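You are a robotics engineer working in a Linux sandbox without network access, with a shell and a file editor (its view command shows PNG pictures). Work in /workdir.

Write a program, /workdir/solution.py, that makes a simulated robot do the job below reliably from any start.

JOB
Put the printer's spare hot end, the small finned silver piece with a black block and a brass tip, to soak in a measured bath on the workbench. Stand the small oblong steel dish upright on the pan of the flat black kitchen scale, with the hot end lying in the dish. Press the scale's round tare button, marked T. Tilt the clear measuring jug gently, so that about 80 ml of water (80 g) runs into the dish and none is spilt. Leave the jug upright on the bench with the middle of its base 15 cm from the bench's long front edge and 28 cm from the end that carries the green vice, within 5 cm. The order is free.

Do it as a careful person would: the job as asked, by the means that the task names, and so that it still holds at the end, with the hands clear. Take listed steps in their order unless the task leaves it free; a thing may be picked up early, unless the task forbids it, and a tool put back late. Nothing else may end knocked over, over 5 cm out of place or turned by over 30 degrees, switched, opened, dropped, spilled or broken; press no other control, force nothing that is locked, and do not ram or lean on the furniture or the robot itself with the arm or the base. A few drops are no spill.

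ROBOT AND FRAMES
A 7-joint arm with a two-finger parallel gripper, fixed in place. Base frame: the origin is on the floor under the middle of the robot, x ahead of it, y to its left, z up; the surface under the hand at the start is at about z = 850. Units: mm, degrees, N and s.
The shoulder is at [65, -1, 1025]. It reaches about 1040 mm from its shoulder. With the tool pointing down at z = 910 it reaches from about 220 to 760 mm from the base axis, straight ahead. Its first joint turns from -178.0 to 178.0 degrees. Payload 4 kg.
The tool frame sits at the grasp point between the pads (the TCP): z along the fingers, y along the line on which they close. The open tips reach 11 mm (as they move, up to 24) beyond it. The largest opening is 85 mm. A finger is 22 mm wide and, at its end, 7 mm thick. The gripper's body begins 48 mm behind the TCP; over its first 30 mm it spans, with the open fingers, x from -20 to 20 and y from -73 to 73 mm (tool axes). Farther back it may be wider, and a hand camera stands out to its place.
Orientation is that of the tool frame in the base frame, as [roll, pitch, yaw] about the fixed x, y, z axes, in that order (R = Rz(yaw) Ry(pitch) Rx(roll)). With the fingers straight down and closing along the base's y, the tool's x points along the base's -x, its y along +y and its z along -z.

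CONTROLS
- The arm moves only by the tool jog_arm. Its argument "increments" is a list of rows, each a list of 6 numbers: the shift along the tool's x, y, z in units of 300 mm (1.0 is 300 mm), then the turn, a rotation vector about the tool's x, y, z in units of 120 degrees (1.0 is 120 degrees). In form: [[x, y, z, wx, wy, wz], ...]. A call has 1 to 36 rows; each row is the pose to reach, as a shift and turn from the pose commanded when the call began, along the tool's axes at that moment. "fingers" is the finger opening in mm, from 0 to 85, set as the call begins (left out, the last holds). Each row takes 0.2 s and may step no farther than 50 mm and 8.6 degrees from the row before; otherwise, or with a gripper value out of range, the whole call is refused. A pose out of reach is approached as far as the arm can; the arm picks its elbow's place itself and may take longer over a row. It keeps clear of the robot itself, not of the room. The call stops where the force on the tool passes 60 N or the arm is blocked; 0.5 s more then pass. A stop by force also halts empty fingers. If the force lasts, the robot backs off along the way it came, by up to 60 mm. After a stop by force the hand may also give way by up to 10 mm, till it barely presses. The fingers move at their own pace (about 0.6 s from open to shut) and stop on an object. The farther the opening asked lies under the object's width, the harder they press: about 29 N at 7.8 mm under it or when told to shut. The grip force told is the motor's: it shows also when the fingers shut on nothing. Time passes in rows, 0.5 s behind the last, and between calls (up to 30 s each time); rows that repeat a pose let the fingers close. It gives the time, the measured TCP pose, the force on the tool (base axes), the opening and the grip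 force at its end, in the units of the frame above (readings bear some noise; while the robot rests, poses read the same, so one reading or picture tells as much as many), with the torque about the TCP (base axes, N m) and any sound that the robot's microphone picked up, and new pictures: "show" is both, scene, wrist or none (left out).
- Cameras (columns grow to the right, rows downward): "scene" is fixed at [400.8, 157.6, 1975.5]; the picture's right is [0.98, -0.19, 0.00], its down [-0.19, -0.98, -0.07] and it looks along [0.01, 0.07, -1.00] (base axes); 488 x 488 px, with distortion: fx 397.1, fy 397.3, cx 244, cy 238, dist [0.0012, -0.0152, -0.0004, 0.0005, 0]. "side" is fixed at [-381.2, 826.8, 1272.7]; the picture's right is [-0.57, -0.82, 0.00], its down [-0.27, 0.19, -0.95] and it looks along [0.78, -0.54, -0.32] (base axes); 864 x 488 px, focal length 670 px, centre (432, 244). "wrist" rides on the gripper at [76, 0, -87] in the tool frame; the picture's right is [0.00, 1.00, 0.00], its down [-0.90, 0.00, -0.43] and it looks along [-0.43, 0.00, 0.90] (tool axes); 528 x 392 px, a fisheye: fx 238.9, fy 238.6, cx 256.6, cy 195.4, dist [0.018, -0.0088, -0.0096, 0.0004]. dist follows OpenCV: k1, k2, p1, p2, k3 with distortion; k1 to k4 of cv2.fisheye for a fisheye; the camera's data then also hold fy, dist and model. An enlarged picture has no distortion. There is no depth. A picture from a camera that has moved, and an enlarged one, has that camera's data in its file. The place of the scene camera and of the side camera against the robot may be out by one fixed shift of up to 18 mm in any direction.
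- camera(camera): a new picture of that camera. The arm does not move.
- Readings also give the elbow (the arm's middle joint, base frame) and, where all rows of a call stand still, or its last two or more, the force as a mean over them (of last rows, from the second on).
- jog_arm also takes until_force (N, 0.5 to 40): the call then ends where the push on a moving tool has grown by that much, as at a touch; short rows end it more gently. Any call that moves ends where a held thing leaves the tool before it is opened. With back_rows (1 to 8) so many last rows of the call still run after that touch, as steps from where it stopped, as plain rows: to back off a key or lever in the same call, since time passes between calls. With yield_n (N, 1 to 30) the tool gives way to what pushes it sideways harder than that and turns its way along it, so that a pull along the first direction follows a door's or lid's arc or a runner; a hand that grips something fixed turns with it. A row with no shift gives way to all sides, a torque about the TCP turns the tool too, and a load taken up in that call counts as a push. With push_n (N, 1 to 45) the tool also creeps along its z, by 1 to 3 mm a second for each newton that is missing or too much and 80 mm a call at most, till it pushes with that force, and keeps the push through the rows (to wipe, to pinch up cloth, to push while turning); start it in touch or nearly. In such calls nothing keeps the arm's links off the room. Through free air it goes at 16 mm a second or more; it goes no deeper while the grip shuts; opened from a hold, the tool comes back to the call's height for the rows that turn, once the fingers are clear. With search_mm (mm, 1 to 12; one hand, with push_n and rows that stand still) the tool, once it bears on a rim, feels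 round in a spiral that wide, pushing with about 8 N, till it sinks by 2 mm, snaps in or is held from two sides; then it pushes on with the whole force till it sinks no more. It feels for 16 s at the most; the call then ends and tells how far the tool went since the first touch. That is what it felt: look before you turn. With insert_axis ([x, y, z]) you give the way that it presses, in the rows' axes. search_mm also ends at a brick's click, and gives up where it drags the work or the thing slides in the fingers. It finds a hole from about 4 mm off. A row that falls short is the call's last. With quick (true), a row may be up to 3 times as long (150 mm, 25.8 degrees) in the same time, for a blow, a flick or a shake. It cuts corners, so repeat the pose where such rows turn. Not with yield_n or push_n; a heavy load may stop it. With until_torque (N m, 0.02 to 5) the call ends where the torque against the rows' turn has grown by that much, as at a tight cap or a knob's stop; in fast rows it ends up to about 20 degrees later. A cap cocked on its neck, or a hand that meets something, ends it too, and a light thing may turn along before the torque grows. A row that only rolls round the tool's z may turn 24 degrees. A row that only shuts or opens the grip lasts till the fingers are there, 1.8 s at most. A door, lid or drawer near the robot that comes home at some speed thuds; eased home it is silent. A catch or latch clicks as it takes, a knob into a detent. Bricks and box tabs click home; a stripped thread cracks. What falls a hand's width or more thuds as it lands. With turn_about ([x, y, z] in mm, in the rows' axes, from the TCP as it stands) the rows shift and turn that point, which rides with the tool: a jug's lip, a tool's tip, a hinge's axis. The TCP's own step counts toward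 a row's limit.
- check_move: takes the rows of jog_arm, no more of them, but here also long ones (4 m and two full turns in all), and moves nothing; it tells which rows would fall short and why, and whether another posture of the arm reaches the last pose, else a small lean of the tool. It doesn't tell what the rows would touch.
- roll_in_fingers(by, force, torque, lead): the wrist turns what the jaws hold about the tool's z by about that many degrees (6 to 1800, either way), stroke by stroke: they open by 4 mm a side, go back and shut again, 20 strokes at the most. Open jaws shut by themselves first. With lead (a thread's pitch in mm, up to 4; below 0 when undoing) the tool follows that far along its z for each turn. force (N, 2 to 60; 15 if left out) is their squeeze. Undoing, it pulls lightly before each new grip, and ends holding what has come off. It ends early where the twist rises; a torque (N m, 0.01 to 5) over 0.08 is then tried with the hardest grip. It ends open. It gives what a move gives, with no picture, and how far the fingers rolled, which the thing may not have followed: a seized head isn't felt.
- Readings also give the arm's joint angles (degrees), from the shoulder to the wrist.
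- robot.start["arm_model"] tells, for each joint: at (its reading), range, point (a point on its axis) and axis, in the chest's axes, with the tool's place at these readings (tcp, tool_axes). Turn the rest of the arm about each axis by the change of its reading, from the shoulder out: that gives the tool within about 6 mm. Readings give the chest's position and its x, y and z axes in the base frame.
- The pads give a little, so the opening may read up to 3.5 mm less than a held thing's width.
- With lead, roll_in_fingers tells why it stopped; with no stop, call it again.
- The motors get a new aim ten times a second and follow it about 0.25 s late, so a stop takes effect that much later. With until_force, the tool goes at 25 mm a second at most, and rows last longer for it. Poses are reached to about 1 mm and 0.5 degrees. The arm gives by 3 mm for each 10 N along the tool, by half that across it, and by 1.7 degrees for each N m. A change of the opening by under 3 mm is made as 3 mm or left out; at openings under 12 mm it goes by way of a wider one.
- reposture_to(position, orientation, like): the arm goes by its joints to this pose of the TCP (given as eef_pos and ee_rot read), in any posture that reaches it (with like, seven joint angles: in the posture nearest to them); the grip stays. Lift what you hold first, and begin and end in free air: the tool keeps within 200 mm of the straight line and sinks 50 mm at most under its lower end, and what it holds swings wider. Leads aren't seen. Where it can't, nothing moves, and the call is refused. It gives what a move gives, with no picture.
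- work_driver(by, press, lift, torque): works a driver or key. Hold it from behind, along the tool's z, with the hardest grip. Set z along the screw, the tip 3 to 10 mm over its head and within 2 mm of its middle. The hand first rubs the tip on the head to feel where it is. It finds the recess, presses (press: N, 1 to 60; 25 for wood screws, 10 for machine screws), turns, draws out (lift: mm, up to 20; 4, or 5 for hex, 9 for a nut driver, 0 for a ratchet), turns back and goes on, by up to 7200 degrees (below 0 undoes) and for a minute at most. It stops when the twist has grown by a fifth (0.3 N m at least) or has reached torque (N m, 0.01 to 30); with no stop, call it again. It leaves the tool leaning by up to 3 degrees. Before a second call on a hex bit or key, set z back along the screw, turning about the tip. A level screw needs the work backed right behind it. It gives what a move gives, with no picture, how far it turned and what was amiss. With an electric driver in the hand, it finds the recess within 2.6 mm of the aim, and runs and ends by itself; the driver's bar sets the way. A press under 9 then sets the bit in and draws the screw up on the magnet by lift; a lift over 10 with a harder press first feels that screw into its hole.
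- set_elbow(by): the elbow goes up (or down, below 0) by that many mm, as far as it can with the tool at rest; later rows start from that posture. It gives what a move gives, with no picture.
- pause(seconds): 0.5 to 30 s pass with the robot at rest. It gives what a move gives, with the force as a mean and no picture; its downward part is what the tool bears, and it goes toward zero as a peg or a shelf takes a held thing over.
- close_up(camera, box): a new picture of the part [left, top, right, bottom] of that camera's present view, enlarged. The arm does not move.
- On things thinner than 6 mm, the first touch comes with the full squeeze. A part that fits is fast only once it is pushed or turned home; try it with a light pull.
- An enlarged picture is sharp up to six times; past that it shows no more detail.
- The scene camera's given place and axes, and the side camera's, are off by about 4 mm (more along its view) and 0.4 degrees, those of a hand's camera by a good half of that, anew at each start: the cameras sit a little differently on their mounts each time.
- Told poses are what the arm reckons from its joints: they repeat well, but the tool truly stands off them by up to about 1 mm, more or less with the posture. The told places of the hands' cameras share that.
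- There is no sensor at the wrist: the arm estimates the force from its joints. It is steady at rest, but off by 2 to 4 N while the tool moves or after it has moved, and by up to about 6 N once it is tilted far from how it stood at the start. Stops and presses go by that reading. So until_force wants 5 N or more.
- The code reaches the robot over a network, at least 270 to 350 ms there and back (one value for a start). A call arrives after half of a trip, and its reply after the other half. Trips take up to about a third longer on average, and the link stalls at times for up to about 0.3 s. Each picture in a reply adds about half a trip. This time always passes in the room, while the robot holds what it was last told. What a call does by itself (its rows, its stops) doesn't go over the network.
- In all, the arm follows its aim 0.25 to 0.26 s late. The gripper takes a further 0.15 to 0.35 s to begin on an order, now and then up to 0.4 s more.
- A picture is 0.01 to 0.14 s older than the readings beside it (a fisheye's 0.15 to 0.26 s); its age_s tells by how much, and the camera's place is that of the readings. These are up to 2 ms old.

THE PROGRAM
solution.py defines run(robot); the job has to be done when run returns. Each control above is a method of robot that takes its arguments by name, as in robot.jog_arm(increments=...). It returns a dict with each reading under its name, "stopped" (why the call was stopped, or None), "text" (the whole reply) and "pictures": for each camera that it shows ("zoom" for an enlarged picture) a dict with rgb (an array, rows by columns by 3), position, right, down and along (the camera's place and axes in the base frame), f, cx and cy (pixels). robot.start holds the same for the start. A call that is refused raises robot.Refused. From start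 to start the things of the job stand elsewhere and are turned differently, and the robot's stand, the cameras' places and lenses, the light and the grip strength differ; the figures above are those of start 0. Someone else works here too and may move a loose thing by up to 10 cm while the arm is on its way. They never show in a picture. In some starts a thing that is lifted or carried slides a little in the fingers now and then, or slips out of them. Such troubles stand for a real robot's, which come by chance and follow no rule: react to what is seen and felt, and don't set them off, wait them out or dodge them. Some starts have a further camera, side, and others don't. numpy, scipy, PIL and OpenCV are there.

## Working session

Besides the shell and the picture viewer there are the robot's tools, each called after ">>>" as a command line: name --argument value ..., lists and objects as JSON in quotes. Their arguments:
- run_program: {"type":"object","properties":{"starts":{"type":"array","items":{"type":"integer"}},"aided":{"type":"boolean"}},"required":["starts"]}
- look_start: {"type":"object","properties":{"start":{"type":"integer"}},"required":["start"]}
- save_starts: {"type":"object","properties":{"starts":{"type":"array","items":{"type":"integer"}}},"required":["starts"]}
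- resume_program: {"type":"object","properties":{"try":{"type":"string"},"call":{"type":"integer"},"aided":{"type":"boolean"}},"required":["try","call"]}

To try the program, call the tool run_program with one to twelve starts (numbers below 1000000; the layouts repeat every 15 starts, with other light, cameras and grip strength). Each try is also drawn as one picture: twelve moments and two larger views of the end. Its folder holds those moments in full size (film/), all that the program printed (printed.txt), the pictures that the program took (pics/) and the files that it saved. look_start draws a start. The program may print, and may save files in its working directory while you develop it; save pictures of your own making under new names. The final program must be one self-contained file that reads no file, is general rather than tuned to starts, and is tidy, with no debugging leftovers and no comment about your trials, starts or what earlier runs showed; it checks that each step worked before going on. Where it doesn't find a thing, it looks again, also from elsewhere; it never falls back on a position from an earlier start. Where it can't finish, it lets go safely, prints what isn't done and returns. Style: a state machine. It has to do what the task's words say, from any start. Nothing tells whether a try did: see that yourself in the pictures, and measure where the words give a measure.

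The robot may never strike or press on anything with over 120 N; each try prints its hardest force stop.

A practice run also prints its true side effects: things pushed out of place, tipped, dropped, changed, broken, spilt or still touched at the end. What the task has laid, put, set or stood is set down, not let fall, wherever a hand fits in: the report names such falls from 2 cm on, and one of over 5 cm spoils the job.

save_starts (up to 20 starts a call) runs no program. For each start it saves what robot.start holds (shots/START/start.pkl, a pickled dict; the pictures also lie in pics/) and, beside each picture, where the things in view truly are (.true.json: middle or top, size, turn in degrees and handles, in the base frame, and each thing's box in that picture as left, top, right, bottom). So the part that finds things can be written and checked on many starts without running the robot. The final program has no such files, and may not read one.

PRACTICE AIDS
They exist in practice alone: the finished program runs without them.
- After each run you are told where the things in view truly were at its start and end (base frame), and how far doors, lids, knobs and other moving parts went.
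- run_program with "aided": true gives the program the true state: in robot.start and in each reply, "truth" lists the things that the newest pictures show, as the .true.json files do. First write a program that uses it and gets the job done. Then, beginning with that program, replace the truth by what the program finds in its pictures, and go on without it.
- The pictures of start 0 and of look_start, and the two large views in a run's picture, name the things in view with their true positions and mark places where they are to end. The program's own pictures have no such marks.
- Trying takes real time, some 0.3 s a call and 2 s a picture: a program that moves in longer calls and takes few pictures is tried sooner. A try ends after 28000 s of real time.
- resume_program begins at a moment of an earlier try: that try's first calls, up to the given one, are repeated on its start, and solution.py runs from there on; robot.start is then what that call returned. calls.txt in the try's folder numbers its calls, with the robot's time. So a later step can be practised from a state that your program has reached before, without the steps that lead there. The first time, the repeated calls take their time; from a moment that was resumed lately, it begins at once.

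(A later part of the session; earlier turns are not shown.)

View /workdir/runs/017_start5/pics/175_zoom.png

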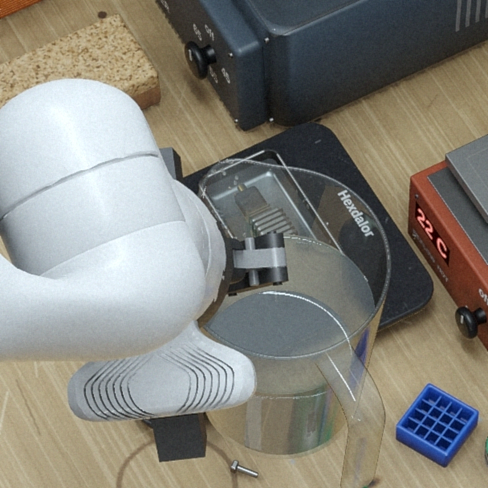

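```bash
cd /workdir; ls; ls dev; wc -l dev/p_*.py; cat dev/p_geo.py dev/p_arm.py
```

```text
dev
pics
runs
shots
solution.py
start0
base.py
e1.py
e10.py
e11.py
e12.py
e13.py
e14.py
e15.py
e2.py
e3.py
e4.py
e5.py
e6.py
e7.py
e8.py
e9.py
e_head.py
e_head2.py
glyphs.txt
j1.py
j2.py
k1.py
kin.py
lg.py
ls_truth.py
m0.png
m1.png
mk_glyphs.py
mont.py
o1.txt
o2.txt
p_arm.py
p_bench.py
p_geo.py
p_jug.py
p_ocr.py
p_see.py
p_see_old.py
s1.py
s2.py
s3.py
s4.py
s5.py
s6.py
s7.py
t1.py
t2.py
t3.py
t4.py
t5.py
t6.py
t7.py
t8.py
t9.py
t_coarse.py
t_lay.py
t_lib.py
t_mask.py
t_mean.py
t_ocr.py
t_ocr2.py
util.py
v1.py
v2.py
v3.py
v4.py
v5.py
v6.py
  109 dev/p_arm.py
   54 dev/p_bench.py
   76 dev/p_geo.py
   32 dev/p_jug.py
   64 dev/p_ocr.py
  212 dev/p_see.py
  191 dev/p_see_old.py
  738 total
import numpy as np
import cv2
from scipy import ndimage
from scipy.optimize import least_squares, minimize
from scipy.spatial.transform import Rotation

# Lengths are in mm and angles in degrees. A thing's pose is (origin, axes).
BENCH_Z = 850.0
UP = np.array([0.0, 0.0, 1.0])
SHOULDER = np.array([65.0, 0.0, 1025.0])
REACH = 732.0                                # of the wrist, from the shoulder
TIP = 24.0                                   # fingertips beyond the TCP
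CAMERA_AT = np.array([76.0, 0.0, -87.0])     # wrist camera, tool frame
CAMERA_LEAN = 25.6


class Trouble(Exception):
    """A step did not work; the text says what was seen or felt."""


# ---------------------------------------------------------------- geometry

def unit(v):
    return np.asarray(v, float) / np.linalg.norm(v)


def flat(v):
    return np.array([v[0], v[1], 0.0])


def at_height(p, z):
    return np.array([p[0], p[1], z])


def turn(axis, degrees):
    return Rotation.from_rotvec(unit(axis) * np.radians(degrees)).as_matrix()


def turn_vector(R):
    return np.degrees(Rotation.from_matrix(R).as_rotvec())


def by_vector(degrees):
    return Rotation.from_rotvec(np.radians(degrees)).as_matrix()


def bearing(v):
    return np.degrees(np.arctan2(v[1], v[0]))


def wrap(degrees):
    return (degrees + 180) % 360 - 180


def tool_axes(z, x):
    z = unit(z)
    x = unit(x - z * (x @ z))
    return np.column_stack([x, np.cross(z, x), z])


def project(pic, points):
    """Pixel places of base-frame points in a picture."""
    d = np.asarray(points, float) - pic["position"]
    x, y, z = d @ pic["right"], d @ pic["down"], d @ pic["along"]
    k = pic.get("dist")
    if pic.get("model") == "fisheye":
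        r = np.hypot(x, y) + 1e-9
        t = np.minimum(np.arctan2(r, z), 1.4)
        s = t * np.polyval([k[3], k[2], k[1], k[0], 1], t * t) / r
        a, b = x * s, y * s
    else:
        a, b = x / np.maximum(z, 1), y / np.maximum(z, 1)
        if k is not None:
            s = np.polyval([k[4], k[1], k[0], 1], np.minimum(a * a + b * b, 1.5))
            a, b = a * s, b * s
    return np.stack([pic["cx"] + pic["f"] * a, pic["cy"] + pic.get("fy", pic["f"]) * b], -1)


# --------------------------------------------------------------------- arm

def wrist_of(p, R):
    return p - 310 * R[:, 2]


def wrist_twist(p, R):
    """How far the camera side of the hand is turned from facing outward."""
    return wrap(bearing(np.cross(UP, R[:, 1])) - bearing(wrist_of(p, R) - SHOULDER))


def spare_reach(p, R):
    return REACH - np.linalg.norm(wrist_of(p, R) - SHOULDER)


def within_reach(p, R, spare=14):
    """The place p, drawn in level towards the robot as far as the arm needs."""
    d = wrist_of(p, R) - SHOULDER
    excess = np.hypot(d[0], d[1]) - np.sqrt(max((REACH - spare) ** 2 - d[2] ** 2, 0))
    return p - unit(flat(d)) * max(excess, 0)


def view_pose(camera, target, top):
    """The tool pose that puts the wrist camera at 'camera', aimed at 'target'."""
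    R = tool_axes(target - camera, top) @ turn([0, 1, 0], CAMERA_LEAN)
    return within_reach(camera - R @ CAMERA_AT, R), R


class Arm:
    """Moves the tool through poses given in the base frame."""

    def __init__(self, robot):
        self.robot = robot
        self.note(robot.start)

    def note(self, reply):
        self.reply = reply
        self.p = np.array(reply["eef_pos"], float)
        self.R = Rotation.from_euler("xyz", reply["ee_rot"], degrees=True).as_matrix()
        self.gap = reply["finger_gap"]
        self.joints = reply["joint angles"]
        self.stopped = reply.get("stopped")

    def follow(self, poses, start=None, **options):
        """Runs through the poses; False if the arm was stopped on the way."""
        for i in range(0, len(poses), 36):
            p0, R0 = start or (self.p, self.R)
            rows = [np.r_[R0.T @ (p - p0) / 300, turn_vector(R0.T @ R) / 120].tolist()
                    for p, R in poses[i:i + 36]]
            self.note(self.robot.jog_arm(increments=rows, **options))
            start = poses[i:i + 36][-1]
            if self.stopped or np.linalg.norm(start[0] - self.p) > 12:
                return False
        return True

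    def path(self, p, R, step, spin):
        """An eased line that keeps the wrist off the base axis and the last joint off its stop."""
        first, last = (flat(wrist_of(*pose) - SHOULDER) for pose in ((self.p, self.R), (p, R)))
        twist = self.joints[6] + wrap(wrist_twist(self.p, self.R) - self.joints[6])
        yaw = wrap(bearing(last) - bearing(first)) + wrist_twist(p, R) - twist
        rest = turn_vector(self.R.T @ turn(UP, -yaw) @ R)
        need = max(np.linalg.norm(p - self.p) / step, (abs(yaw) + np.linalg.norm(rest)) / spin)
        t = np.linspace(0, 1, int(1.5 * need) + 2)[1:]
        poses = []
        for s in t * t * (3 - 2 * t):
            here, axes = self.p + (p - self.p) * s, turn(UP, yaw * s) @ self.R @ by_vector(rest * s)
            out = flat(wrist_of(here, axes) - SHOULDER)
            least = min(400, np.linalg.norm(first) * (1 - s) + np.linalg.norm(last) * s)
            here = here + unit(out) * max(0, least - np.linalg.norm(out))
            poses.append((here if s == 1 else within_reach(here, axes, 0), axes))
        longest = np.linalg.norm(np.diff([self.p] + [q for q, _ in poses], axis=0), axis=1).max()
        return poses if longest < 49 else self.path(p, R, step * 0.8, spin * 0.8)

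    def move(self, p, R=None, step=45, spin=8, **options):
        """A free move, which has to arrive."""
        if not self.follow(self.path(p, self.R if R is None else R, step, spin), **options):
            raise Trouble("the hand did not get where it was sent (%s)" % (self.stopped or "out of reach"))

    def feel(self, p, force=7, step=2.5):
        """A slow straight move that ends at a touch; True if it touched."""
        n = int(np.linalg.norm(p - self.p) / step) + 1
        poses = [(self.p + (p - self.p) * s, self.R) for s in np.arange(1, n + 1) / n]
        return not self.follow(poses, until_force=force)

    def fingers(self, opening):
        self.note(self.robot.jog_arm(increments=[[0] * 6] * 5, fingers=opening))

    def travel(self, p, R, over, **options):
        """Goes to a pose by way of the height 'over'."""
        if self.p[2] < over - 5:
            self.move(within_reach(at_height(self.p, over), self.R))
        self.move(within_reach(at_height(p, max(over, p[2])), R), R, **options)
        if abs(self.joints[2]) > 25:
            self.note(self.robot.set_elbow(by=300))
        if np.linalg.norm(self.p - p) > 3:
            self.move(p, R)

    def unfold(self, p, R):
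        """Goes to a pose in free air and takes up the plain elbow-up posture there."""
        like = [bearing(wrist_of(p, R) - SHOULDER), 15, 0, 75, 0, 70, wrist_twist(p, R)]
        try:
            self.note(self.robot.reposture_to(
                position=p.tolist(), like=[float(q) for q in like],
                orientation=Rotation.from_matrix(R).as_euler("xyz", degrees=True).tolist()))
        except self.robot.Refused:
            print("REFUSED")
            self.move(p, R)
```

```bash
cd /workdir; cat dev/p_see.py dev/p_bench.py
```

```text
# ---------------------------------------------------------------- pictures

def ramp(x, zero, one):
    return np.clip((x - zero) / (one - zero), 0, 1)


def tint_of(rgb):
    """Red and blue against green, which does not change with the exposure."""
    rgb = cv2.GaussianBlur(rgb.astype(np.float32), (0, 0), 0.8) + 8
    return np.log(rgb[..., ::2] / rgb[..., 1:2])


def wood_tint(rgb):
    """The commonest warm tint among a picture's brighter pixels."""
    tint = tint_of(rgb)[rgb[..., 1] > np.percentile(rgb[..., 1], 45)]
    counts, reds, blues = np.histogram2d(*tint.T, bins=60, range=[[-0.3, 0.9], [-1.0, 0.2]])
    counts *= ramp(reds[:-1, None] - blues[None, :-1], -0.1, 0.3)
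    i, j = np.unravel_index(ndimage.gaussian_filter(counts, 2).argmax(), counts.shape)
    return np.median(tint[np.hypot(*(tint - [reds[i] + 0.01, blues[j] + 0.01]).T) < 0.07], axis=0)


def hand_mask(pic, p, R, gap):
    """1 where a wrist picture shows the room, 0 where it shows the hand or nothing."""
    mask = np.ones(pic["rgb"].shape[:2], np.uint8)
    if pic.get("model") == "fisheye":
        rows, cols = np.indices(mask.shape)
        mask[np.hypot(cols - pic["cx"], rows - pic["cy"]) > 1.06 * pic["f"]] = 0
    g = gap / 2
    parts = [[(12, g, 23), (12, g + 10, 23), (12, g, -15), (12, g + 10, -15)],
             [(14, g + 3, 8), (14, g + 15, 8), (14, g + 2, -45), (14, g + 19, -45)],
             [(18, g + 3, -30), (18, g + 28, -24), (18, 68, -68), (18, 68, -95), (18, 0, -95)],
             [(30, 0, -56), (30, 45, -56), (30, 45, -85), (30, 0, -85)]]
    share = np.linspace(0, 1, 5)[:, None, None, None]
    for part in parts:
        for side in (1, -1):
            corners = np.array([(x * s, y * side, z) for x, y, z in part for s in (1, -1)])
            points = (corners[:, None] * share + corners * (1 - share)).reshape(-1, 3)
            pixels = np.clip(project(pic, p + points @ R.T), -3000, 3000)
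            cv2.fillConvexPoly(mask, cv2.convexHull(pixels.astype(np.int32)), 0)
    return mask


class View:
    """A picture, and for each pixel how much it looks like wood, steel, ink and so on."""

    def __init__(self, pic, tint, seen=None):
        self.pic = pic
        rgb = pic["rgb"].astype(np.float32)
        seen = np.ones(rgb.shape[:2], np.float32) if seen is None else seen.astype(np.float32)
        shade = rgb.mean(axis=2)
        light = shade / np.percentile(shade[seen > 0] if seen.any() else shade, 80).clip(1)
        colour = tint_of(rgb) - np.float32(tint) + np.float32([0.11, -0.2])     # zero is grey
        warmth, stray = colour @ np.float32([0.48, -0.88]), colour @ np.float32([0.88, 0.48])
        plain = ramp(np.abs(stray), 0.12, 0.06)
        grey = plain * ramp(warmth, 0.2, 0.12) * ramp(warmth, -0.2, -0.1)
        self.layers = {
            "seen": seen,
            "shade": np.log(light + 0.15),
            "wood": plain * ramp(warmth, 0.12, 0.19) * ramp(warmth, 0.6, 0.45) * ramp(light, 0.35, 0.5),
            "grey": grey,
            "not grey": 1 - grey,
            "murky": plain * ramp(warmth, 0.23, 0.18) * ramp(warmth, 0.02, 0.08) * ramp(light, 0.35, 0.5),
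            "dark": ramp(light, 0.55, 0.35),
            "light": ramp(light, 0.4, 0.8),
            "red": ramp(stray, -0.03, 0.3),
            "green": ramp(-stray, 0.2, 0.3),
        }

    def sample(self, name, points):
        """A layer at a grid of base-frame points."""
        return cv2.remap(self.layers[name], project(self.pic, points).astype(np.float32), None, cv2.INTER_LINEAR)

    def maps(self, centre, half, step, names, contrast=1):
        """Layers laid onto a level square, 'step' mm to the cell; edges as twice their angle."""
        fine = int(np.ceil(step * np.clip(self.pic["f"] / (self.pic["position"][2] - centre[2]), 0.5, 2.5)))
        size = 2 * half + 1
        xs = ((np.arange(size * fine) + 0.5) / fine - size / 2) * step
        grid = centre + xs[:, None, None] * np.eye(3)[0] + xs[None, :, None] * np.eye(3)[1]
        pixels = project(self.pic, grid).astype(np.float32)
        out = {name: cv2.remap(self.layers[name], pixels, None, cv2.INTER_LINEAR)
               for name in {"seen", "shade", *names} if name in self.layers}
        seen, shade = cv2.erode(out.pop("seen"), np.ones((5, 5))), cv2.GaussianBlur(out.pop("shade"), (0, 0), 0.7)
        if "edge" in names:
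            gx, gy = np.gradient(shade)
            power = gx * gx + gy * gy + contrast ** 2
            out["cos"], out["sin"] = (gx * gx - gy * gy) / power, 2 * gx * gy / power
        if "crest" in names:
            relief = (shade - cv2.GaussianBlur(shade, (0, 0), 2 * fine / step)) / contrast
            out["crest"], out["groove"] = ramp(relief, 0.3, 1.3), ramp(-relief, 0.3, 1.3)
        out = {name: layer * seen for name, layer in out.items()}
        out["hidden"] = 1 - seen
        return {name: cv2.resize(cv2.GaussianBlur(layer, (0, 0), 0.5 * fine + 0.3), (size, size),
                                 interpolation=cv2.INTER_AREA) for name, layer in out.items()}


# ------------------------------------------------------------------ shapes
# A shape is a list of marks: (layer, weight, height, points). Points are x, y and, on an
# edge, the direction across it.

def outline(points):
    points = np.asarray(points, float)
    along = np.roll(points, -1, axis=0) - np.roll(points, 1, axis=0)
    return np.column_stack([points, np.arctan2(-along[:, 0], along[:, 1])])


def oblong(length, width, radius, count=48):
    """The outline of a rectangle with round corners."""
    angles = np.radians(np.arange(0.5, 360))
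    rays = np.column_stack([np.cos(angles), np.sin(angles)])
    dense = np.sign(rays) * [length / 2 - radius, width / 2 - radius] + radius * rays
    dense = np.vstack([dense, dense[:1]])
    way = np.r_[0, np.cumsum(np.linalg.norm(np.diff(dense, axis=0), axis=1))]
    at = np.linspace(0, way[-1], 8 * count, endpoint=False)
    return outline(np.column_stack([np.interp(at, way, dense[:, k]) for k in (0, 1)]))[::8]


def circle(radius, count=36):
    return oblong(2 * radius, 2 * radius, radius, count)


def patch(xs, ys, across=0):
    return np.array([(x, y, np.radians(across)) for x in xs for y in ys], float)


def jug_rim(angles):
    """Points of the jug's rim, at angles from its handle."""
    every = np.arange(360)
    radii = 59 + 13 * np.exp(-((every - 180) / 17) ** 2)
    return outline(radii[:, None] * np.column_stack([np.cos(np.radians(every)), np.sin(np.radians(every))]))[list(angles)]


def sides(weight, z, points, layer="edge"):
    """An oblong's outline as four marks, so that each side has to be there."""
    side = np.round(points[:, 2] / (np.pi / 2)) % 4
    return [(layer, weight / 4, z, points[side == k]) for k in range(4)]


DISH_FLOOR = patch(range(-45, 46, 15), (-20, 0, 20))
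DISH_RIM = oblong(113, 58, 8)
PAN = patch(range(-70, 71, 35), range(-60, 91, 30))
FINS = patch(range(-28, -4, 3), (-7, 0, 7))
GROOVES = patch(range(-29, -8, 4), (-7, -2, 2, 7))
BLOCK = patch((10, 15, 20), (-4, 0, 4))
WATER = np.vstack([circle(46, 14), circle(25, 7)])
HOT_END = [("grey", 1, 21, FINS), ("light", 0.5, 21, FINS), ("dark", 1, 17, BLOCK), ("grey", 0.5, 17, BLOCK)]
BRASS = [("not grey", 0.5, 13, patch((5, 28, 30), (-1, 1)))]
STRIPES = [("groove", 1.5, 21, GROOVES), ("crest", 1.5, 21, GROOVES + [2, 0, 0]), ("edge", 1, 21, GROOVES + [1, 0, 0])]
SCALE = sides(2, 17, oblong(168, 218, 20)) + [
    ("dark", 0.5, 17, PAN), ("grey", 1, 17, PAN), ("light", 0.3, 17, patch(range(-26, 27, 13), (-94, -78))),
    ("not grey", 1, 17, oblong(195, 245, 30, 24))]
DISH = sides(3, 28, DISH_RIM) + [("grey", 2, 28, DISH_FLOOR), ("light", 0.2, 28, DISH_FLOOR)]
DISH_CORNER = np.array([point for point in oblong(113, 58, 8, 240) if point[0] > 49 and point[1] < -21])
DISH_FRONT = [("crest", 1, 28, patch(range(first, first + 26, 5), [-29])) for first in (-42, -10, 22)] + [
    ("crest", 1, 28, DISH_CORNER), ("edge", 1, 28, DISH_CORNER), ("dark", 1, 28, patch(range(-45, 60, 10), (-34, -42)))]
JUG = [("edge", 2, 144, jug_rim(range(-140, 141, 7))), ("edge", 0.5, 144, jug_rim(range(155, 180, 3))),
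       ("edge", 0.5, 144, jug_rim(range(181, 206, 3))), ("edge", 0.5, 133, patch(range(64, 89, 6), (-11.4, 11.4), 90))]

# name: marks, the least contrast of an edge, and the search's steps in mm and in degrees
SHAPES = {
    "scale, far": (SCALE, 0.04, 5, 6),
    "scale": (SCALE, 0.04, 4, 4),
    "scale, close": (SCALE + sides(1, 17, oblong(61, 25, 1, 28) + [0, -86, 0]), 0.04, 1.2, 1),
    "dish, far": (DISH + [("not grey", 1.5, 14, oblong(140, 85, 20, 24))], 0.05, 3, 6),
    "dish": (DISH + sides(1.5, 28, DISH_RIM, "crest"), 0.05, 2, 4),
    "dish, close": (DISH + sides(3, 28, DISH_RIM, "crest"), 0.05, 1, 1),
    "dish front": (DISH_FRONT, 0.08, 1.2, 2),
    "hot end, far": (HOT_END + [("edge", 0.3, 21, FINS)] + sides(3, 11, oblong(80, 44, 12, 28) - [3, 0, 0], "wood"),
                     0.06, 2, 12),
    "hot end": (HOT_END + BRASS + [("edge", 1.5, 21, part) for part in np.split(FINS, 3)], 0.08, 2, 10),
    "hot end, close": (HOT_END + BRASS + STRIPES, 0.08, 0.7, 2),
    "jug, far": ([("edge", 1, 75, circle(54)), ("murky", 2, 75, WATER), ("not grey", 1, 75, circle(70, 24))], 0.015, 4, 360),
    "jug": (JUG, 0.01, 2, 3),
    "jug, close": (JUG, 0.01, 0.8, 1),
}


def match(view, shape, centre, reach, yaw=0, swing=180, count=1):
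    """The best places for a shape that stands within 'reach' of 'centre': (score, place, yaw)."""
    marks, contrast, step, spin = SHAPES[shape]
    n, yaws = int(reach / step), yaw + np.arange(-swing, swing + 0.1, spin)
    margin = int(max(np.hypot(*points[:, :2].T).max() for *_, points in marks) / step) + 2
    maps = {z: view.maps(centre + z * UP, n + margin, step, {m[0] for m in marks if m[2] == z}, contrast)
            for z in {m[2] for m in marks}}
    scores = np.zeros((len(yaws), 2 * n + 1, 2 * n + 1), np.float32)
    for score, yaw in zip(scores, yaws):
        for layer, weight, z, points in marks:
            total, hidden = np.zeros_like(score), np.zeros_like(score)
            cells = margin + np.round(points[:, :2] @ turn(UP, yaw)[:2, :2].T / step).astype(int)
            for (i, j), angle in zip(cells, 2 * (points[:, 2] + np.radians(yaw))):
                parts = {"cos": np.cos(angle), "sin": np.sin(angle)} if layer == "edge" else {layer: 1}
                for part, share in parts.items():
                    total += float(share) * maps[z][part][i:i + 2 * n + 1, j:j + 2 * n + 1]
                hidden += maps[z]["hidden"][i:i + 2 * n + 1, j:j + 2 * n + 1]
            score += weight * np.log(np.maximum(total + 0.12 * hidden, 0) / (len(points) - 0.6 * hidden) + 0.05)
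    best, found = np.exp(scores.max(axis=0) / sum(m[1] for m in marks)), []
    for _ in range(count):
        i, j = np.unravel_index(best.argmax(), best.shape)
        found.append((float(best[i, j]), centre + step * np.array([i - n, j - n, 0]), yaws[scores[:, i, j].argmax()]))
        rows, cols = np.indices(best.shape)
        best[np.hypot(rows - i, cols - j) * step < 30] = 0
    return found


def locate(view, shape, centre, reach, yaw=0, swing=180):
    """A rough search, and close ones round its best places that allow for the camera's height: (score, place, yaw)."""
    _, _, step, spin = SHAPES[shape]
    fits = [match(view, shape + ", close", place + rise * UP, 3 * step, heading, 1.5 * spin)[0]
            for _, place, heading in match(view, shape, centre, reach, yaw, swing, count=3) for rise in (-4, 0, 4)]
    score, place, yaw = max(fits, key=lambda fit: fit[0])
    return score, at_height(place, centre[2]), yaw


# --------------------------------------------------------------- the bench

CELL, CELLS = 5, 240


def bench_map(views):
    """Which cells of the bench's plane the views show, and which of them as wood or as green paint."""
    maps = [view.maps(BENCH_Z * UP, CELLS, CELL, {"wood", "green"}) for view in views]
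    seen = sum(1 - m["hidden"] for m in maps)
    return seen > 0.6, *(largest_patch(sum(m[name] for m in maps) > 0.5 * seen + 0.03) for name in ("wood", "green"))


def largest_patch(mask):
    labels, count = ndimage.label(ndimage.binary_opening(mask, iterations=2))
    return labels == 1 + np.bincount(labels.ravel(), minlength=2)[1:].argmax()


def cell_places(mask):
    return np.column_stack([(np.argwhere(mask) - CELLS) * CELL, np.full(mask.sum(), BENCH_Z)])


def front_edge(views):
    """The straight edge of the wood that faces the robot: the direction into the bench, and the distance."""
    seen, wood, _ = bench_map(views)
    border = cell_places(wood & ~ndimage.binary_erosion(wood) & ndimage.binary_erosion(seen, iterations=4))
    wood, depths, lines = cell_places(wood), np.r_[-2000, 50:700:CELL], []
    for angle in np.arange(0, 360, 0.5):
        inward = turn(UP, angle)[:, 0]
        on_line = np.convolve(np.histogram(border @ inward, depths[1:])[0], [1, 2, 1], "same") / 2
        in_front = np.cumsum(np.histogram(wood @ inward + 15, depths)[0])[:-1]
        merit = on_line - 0.02 * in_front
        lines.append((merit.max(), angle, depths[1 + merit.argmax()]))
    length, angle, depth = max(lines)
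    if length * CELL < 200:
        raise Trouble("I do not see the bench's front edge")
    return turn(UP, angle)[:, 0], depth


def vice_corner(views, inward, depth):
    """The bench's front corner at the vice, and the direction of the front edge towards it."""
    seen, wood, vice = bench_map(views)
    if vice.sum() * CELL ** 2 < 8000:
        raise Trouble("I do not see the vice")
    wood, vice = cell_places(wood), cell_places(vice).mean(axis=0)
    along = np.cross(inward, UP) * np.sign((vice - wood.mean(axis=0)) @ np.cross(inward, UP))
    wood = wood[(np.abs((wood - vice) @ along) < 250) & (np.abs(wood @ inward - depth - 40) < 90)]
    if len(wood) > 500:
        corner = (np.percentile(wood @ along, 99) + CELL) * along + (np.percentile(wood @ inward, 1) - CELL) * inward
        beyond = corner + np.outer([30, 30, -40, -120], along) + np.outer([30, 100, -25, -25], inward)
        if seen[tuple((np.round(beyond[:, :2] / CELL).astype(int) + CELLS).clip(0, 2 * CELLS).T)].all():
            return at_height(corner, BENCH_Z), along
    raise Trouble("I do not see the bench's corner at the vice")
```

```bash
cd /workdir; cat dev/p_ocr.py dev/p_jug.py; cat dev/t5.py; cat dev/t_lib.py
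```

```text
# ------------------------------------------------------------- the display

def plane_view(pic, pose, half_x, half_y, scale, image=None):
    """The picture laid onto the x-y plane of a pose, 'scale' pixels to the mm, y upward."""
    origin, axes = pose
    xs = (np.arange(int(2 * half_x * scale)) + 0.5) / scale - half_x
    ys = half_y - (np.arange(int(2 * half_y * scale)) + 0.5) / scale
    px = project(pic, origin + xs[None, :, None] * axes[:, 0] + ys[:, None, None] * axes[:, 1])
    return cv2.remap(pic["rgb"] if image is None else image, px.astype(np.float32), None, cv2.INTER_LINEAR)


# The display's letters, 12 x 15 mm: one hexadecimal number for each row of dots.
LETTERS = {
    "0": "0f0 3f8 39c 70e 70e 70e 70e 70e 70e 70e 70e 30c 39c 1f8 0f0",
    "1": "070 1f0 3f0 370 070 070 070 070 070 070 070 070 070 3fe 3fe",
    "2": "1f8 3fc 79c 70e 00e 01c 01c 038 0f0 1e0 3c0 780 7fc 7fe 7fe",
    "3": "1f0 3fc 79e 70e 00e 01c 078 0f8 03c 00e 00e 70e 79e 3fc 0f0",
    "4": "03c 03c 07c 0fc 0dc 19c 39c 31c 61c 61c fff 7fe 01c 01c 018",
    "5": "3fc 3fe 380 300 700 778 7fc 79e 00e 00e 00e 70e 79e 3fc 0f0",
    "6": "0f8 1fc 39c 700 700 730 7fc 7be 70e 70e 70e 70e 3dc 1fc 0f0",
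    "7": "7fe 7fe 7fe 00c 01c 018 038 070 070 0e0 0e0 0e0 0c0 1c0 1c0",
    "8": "1f8 3fc 79e 70e 70e 30c 1f8 1f8 38e 70e 70e 70e 70e 3fc 0f8",
    "9": "1f0 3fc 79c 70e 70e 70e 70e 79e 3fe 0ce 00e 30c 79c 3f8 1f0",
    "g": "3e6 39e 70e 70e 70e 70e 70e 70e 71e 3fe 1ee 00e 30e 39c 1f8",
}


def letter_image(rows):
    dots = np.float32([[int(bit) for bit in format(int(row, 16), "012b")] for row in rows.split()])
    return cv2.GaussianBlur(np.kron(np.pad(1 - dots, 1, constant_values=1), np.ones((2, 2), np.float32)), (0, 0), 1.3)


LETTER_IMAGES = {letter: letter_image(rows) for letter, rows in LETTERS.items()}


def read_display(pic, pose, slack=10):
    """The grams shown by the display near this pose and its true middle, or None if unreadable."""
    half_x, half_y = 42 + slack, 16 + slack
    view = plane_view(pic, pose, half_x, half_y, 4)[..., 1].astype(np.float32)
    grey = cv2.GaussianBlur(cv2.resize(view, None, fx=0.5, fy=0.5, interpolation=cv2.INTER_AREA), (0, 0), 0.7)
    grey[::2] += 1      # a perfectly even patch would match anything
    match = {letter: cv2.matchTemplate(grey, image, cv2.TM_CCOEFF_NORMED) for letter, image in LETTER_IMAGES.items()}
    _, best, _, (col, row) = cv2.minMaxLoc(match["g"][10:-2, 64:])
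    if best < 0.72:
        return None
    col, row = col + 64, row + 10
    ink, paper = np.percentile(grey[row:row + 34, col:col + 28], [5, 95])
    digits, left, top = "", col - 36, row - 8
    while len(digits) < 3:
        if left < 3:
            return None
        darkest, brightest = np.percentile(grey[top + 5:top + 30, left + 14:left + 23], [3, 97])
        if digits and brightest - darkest < 0.3 * (paper - ink) and darkest > (ink + paper) / 2:
            break
        near = np.array([match[d][top - 2:top + 3, left - 3:left + 4] for d in "0123456789"])
        second, first = np.sort(near.max(axis=(1, 2)))[-2:]
        if first < 0.75 or first - second < 0.025:
            return None
        digit, _, shift = np.unravel_index(near.argmax(), near.shape)
        digits, left = str(digit) + digits, left + shift - 3 - 23
    x, y = (col + 14) / 2 - half_x - 1.5 - 5.9 * len(digits), half_y - (row + 17) / 2 + 1.9
    return int(digits), pose[0] + pose[1] @ [x, y, 0]


# ----------------------------------------------------------------- the jug
# Its frame: origin under the middle of the base, x towards the handle, z up.

LIP = np.array([-74.0, 0.0, 143.0])
RIM_GRIP = np.array([115.0, 32.0, 22.0])     # angle from the handle, lean along the wall, depth


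def rim_grip(angle, lean, depth):
    """The tool's pose, in the jug's frame, with the wall between its pads."""
    out = turn(UP, -angle)[:, 0]
    along = np.cross(UP, out)
    axes = tool_axes(-UP - 0.08 * out, along) @ turn([0, 1, 0], -lean) @ by_vector([-1.9, 0.5, -2.6])
    return out * (56 - 0.06 * depth) + (145 - depth) * UP, axes


def wall_points(angles, heights):
    return np.array([turn(UP, a)[:, 0] * (51 + h / 19) + h * UP for a in angles for h in heights])


# Points on the four red figures of the graduation, and on the clear wall above and below each.
FIGURES = np.array([[wall_points(np.linspace(first, last, 7), height + np.array(rows)) for rows in ((-1.5, 1.5), (-6, 6))]
                    for height, first, last in ((119, -85, -67), (92, -91, -78), (63, -91, -78), (33.5, -91, -78))])


def figure_scores(view, poses):
    """How clearly the graduation shows where each of these poses of the jug would put it."""
    origins, axes = (np.array(part) for part in zip(*poses))
    red = view.sample("red", origins[:, None] + FIGURES.reshape(-1, 3) @ axes.transpose(0, 2, 1))
    on, off = red.reshape(-1, *FIGURES.shape[:3]).mean(axis=3).transpose(2, 0, 1)
    return np.exp(np.log(np.maximum(on - off, 0) + 0.02).mean(axis=1))
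from t_lib import *
import itertools
print(turn_vector(rim_grip(*RIM_GRIP)[1]))
S=np.array(list(itertools.product(np.arange(-6,6.1,1),repeat=3)))
def held(p,R,grip,off): 
    h,G=rim_grip(*grip); return p+R@(off-G.T@h),R@G.T
for run in ['019_start0','019_start11','019_start22','019_start25','019_start28','019_start12','018_start1','018_start7']:
    L=logT(run); e=[e for e in L if e['tag']=='pre jug'][-1]; o,Q,_=jug_truth(e['T'][TN['jug']]); v=view_of(e)
    sc=figure_scores(v,[(o+s,Q) for s in S]); others=[figure_scores(v,[(o+s+25*turn(UP,a)[:,0],Q) for s in S]).max() for a in range(0,360,45)]
    print(run,'hover',round(sc.max(),3),S[sc.argmax()],np.round(others,3).tolist())
    z=' z' if '018' in run else ''; grip=RIM_GRIP*[1,1,14/22] if z else RIM_GRIP
    e=[e for e in L if e['tag']=='grip jug'+z][-1]; sc=figure_scores(view_of(e),[held(e['p'],e['R'],grip,s) for s in S])-.0004*np.linalg.norm(S,axis=1); off=S[sc.argmax()]
    print('  grip',round(sc.max(),3),off)
    for e in [e for e in L if e['tag'] in('held jug'+z,'tilt jug'+z)][::2]:
        v=view_of(e); t0=time.time(); g=grip
        for span,step in (((12,16,10),(3,2,2)),((3,2,2),(1,.5,.5))):
            C=g+np.array(list(itertools.product(*[np.arange(-a,a+.01,b) for a,b in zip(span,step)])))
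            sc=figure_scores(v,[held(e['p'],e['R'],c,off) for c in C]); g=C[sc.argmax()]
        o,Q,_=jug_truth(e['T'][TN['jug']]); o1,Q1=held(e['p'],e['R'],g,0*off); o0,Q0=held(e['p'],e['R'],grip,0*off)
        print('    %.3f'%sc.max(),g,'lip',Q.T@(o1+Q1@LIP-o-Q@LIP),'rot',turn_vector(Q.T@Q1),'| untracked',Q.T@(o0+Q0@LIP-o-Q@LIP),turn_vector(Q.T@Q0),'%.1fs'%(time.time()-t0))
from lg import log,load,sheet,things
import sys,time,glob,os,pickle,re
for f in ('p_geo.py','p_see.py','p_ocr.py','p_jug.py','p_bench.py'): exec(open('/workdir/dev/'+f).read())
np.set_printoptions(precision=1,suppress=True,linewidth=170)
TN={'scale':'kitchen scale','dish':'steel dish','hot end':'spare hot end','water':'measuring jug','jug':'measuring jug'}
R18=[f'018_start{s}' for s in (0,1,2,4,7,8,12,14)]; R19=[f'019_start{s}' for s in (0,2,4,8,11,12,21,22,24,25,28,33)]
def true_pose(name,t):
    c=np.array(t['centre'],float)
    if name in('water','jug'): c=c-13.5*turn(UP,t['yaw'])[:,0]
    return at_height(c,t['foot_top_z'][0]),t['yaw']
def logT(r):
    L=log(r); T={}
    for e in L: T.update(e['truth']); e['T']=dict(T)
    tint=wood_tint([e for e in L if e['tag'].startswith('look')][0]['pic']['rgb'])
    for e in L: e['tint']=tint
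    return L
def view_of(e): return View(e['pic'],e['tint'],hand_mask(e['pic'],e['p'],e['R'],e['gap']) if e['cam'] in('wrist','zoom') else None)
def err(name,f,P,yaw):
    dy=wrap(f[2]-yaw)
    if 'dish' in name: dy=wrap(2*dy)/2
    return np.linalg.norm((f[1]-P)[:2]),dy
def jug_truth(t):
    c=np.array(t['centre']); h=np.array(t['handles'][0])
    best=None
    for s in (-5,5):
        def res(x):
            Q=turn(UP,x[2])@turn([0,1,0],x[1])@turn([1,0,0],x[0]); ext=np.abs(Q[2])@t['size']/2
            return np.r_[c+Q@[80,0,8]-h,np.degrees(np.arccos(min(1,Q[2,2])))-t['tilt'],x[2]-t['yaw'],2*ext-np.diff(t['foot_top_z'])]
        r=least_squares(res,[s,-t['tilt']*.9,t['yaw']])
        if best is None or r.cost<best.cost: best=r
    x=best.x; Q=turn(UP,x[2])@turn([0,1,0],x[1])@turn([1,0,0],x[0]); return c+Q@[-13.5,0,-72.5],Q,x
```

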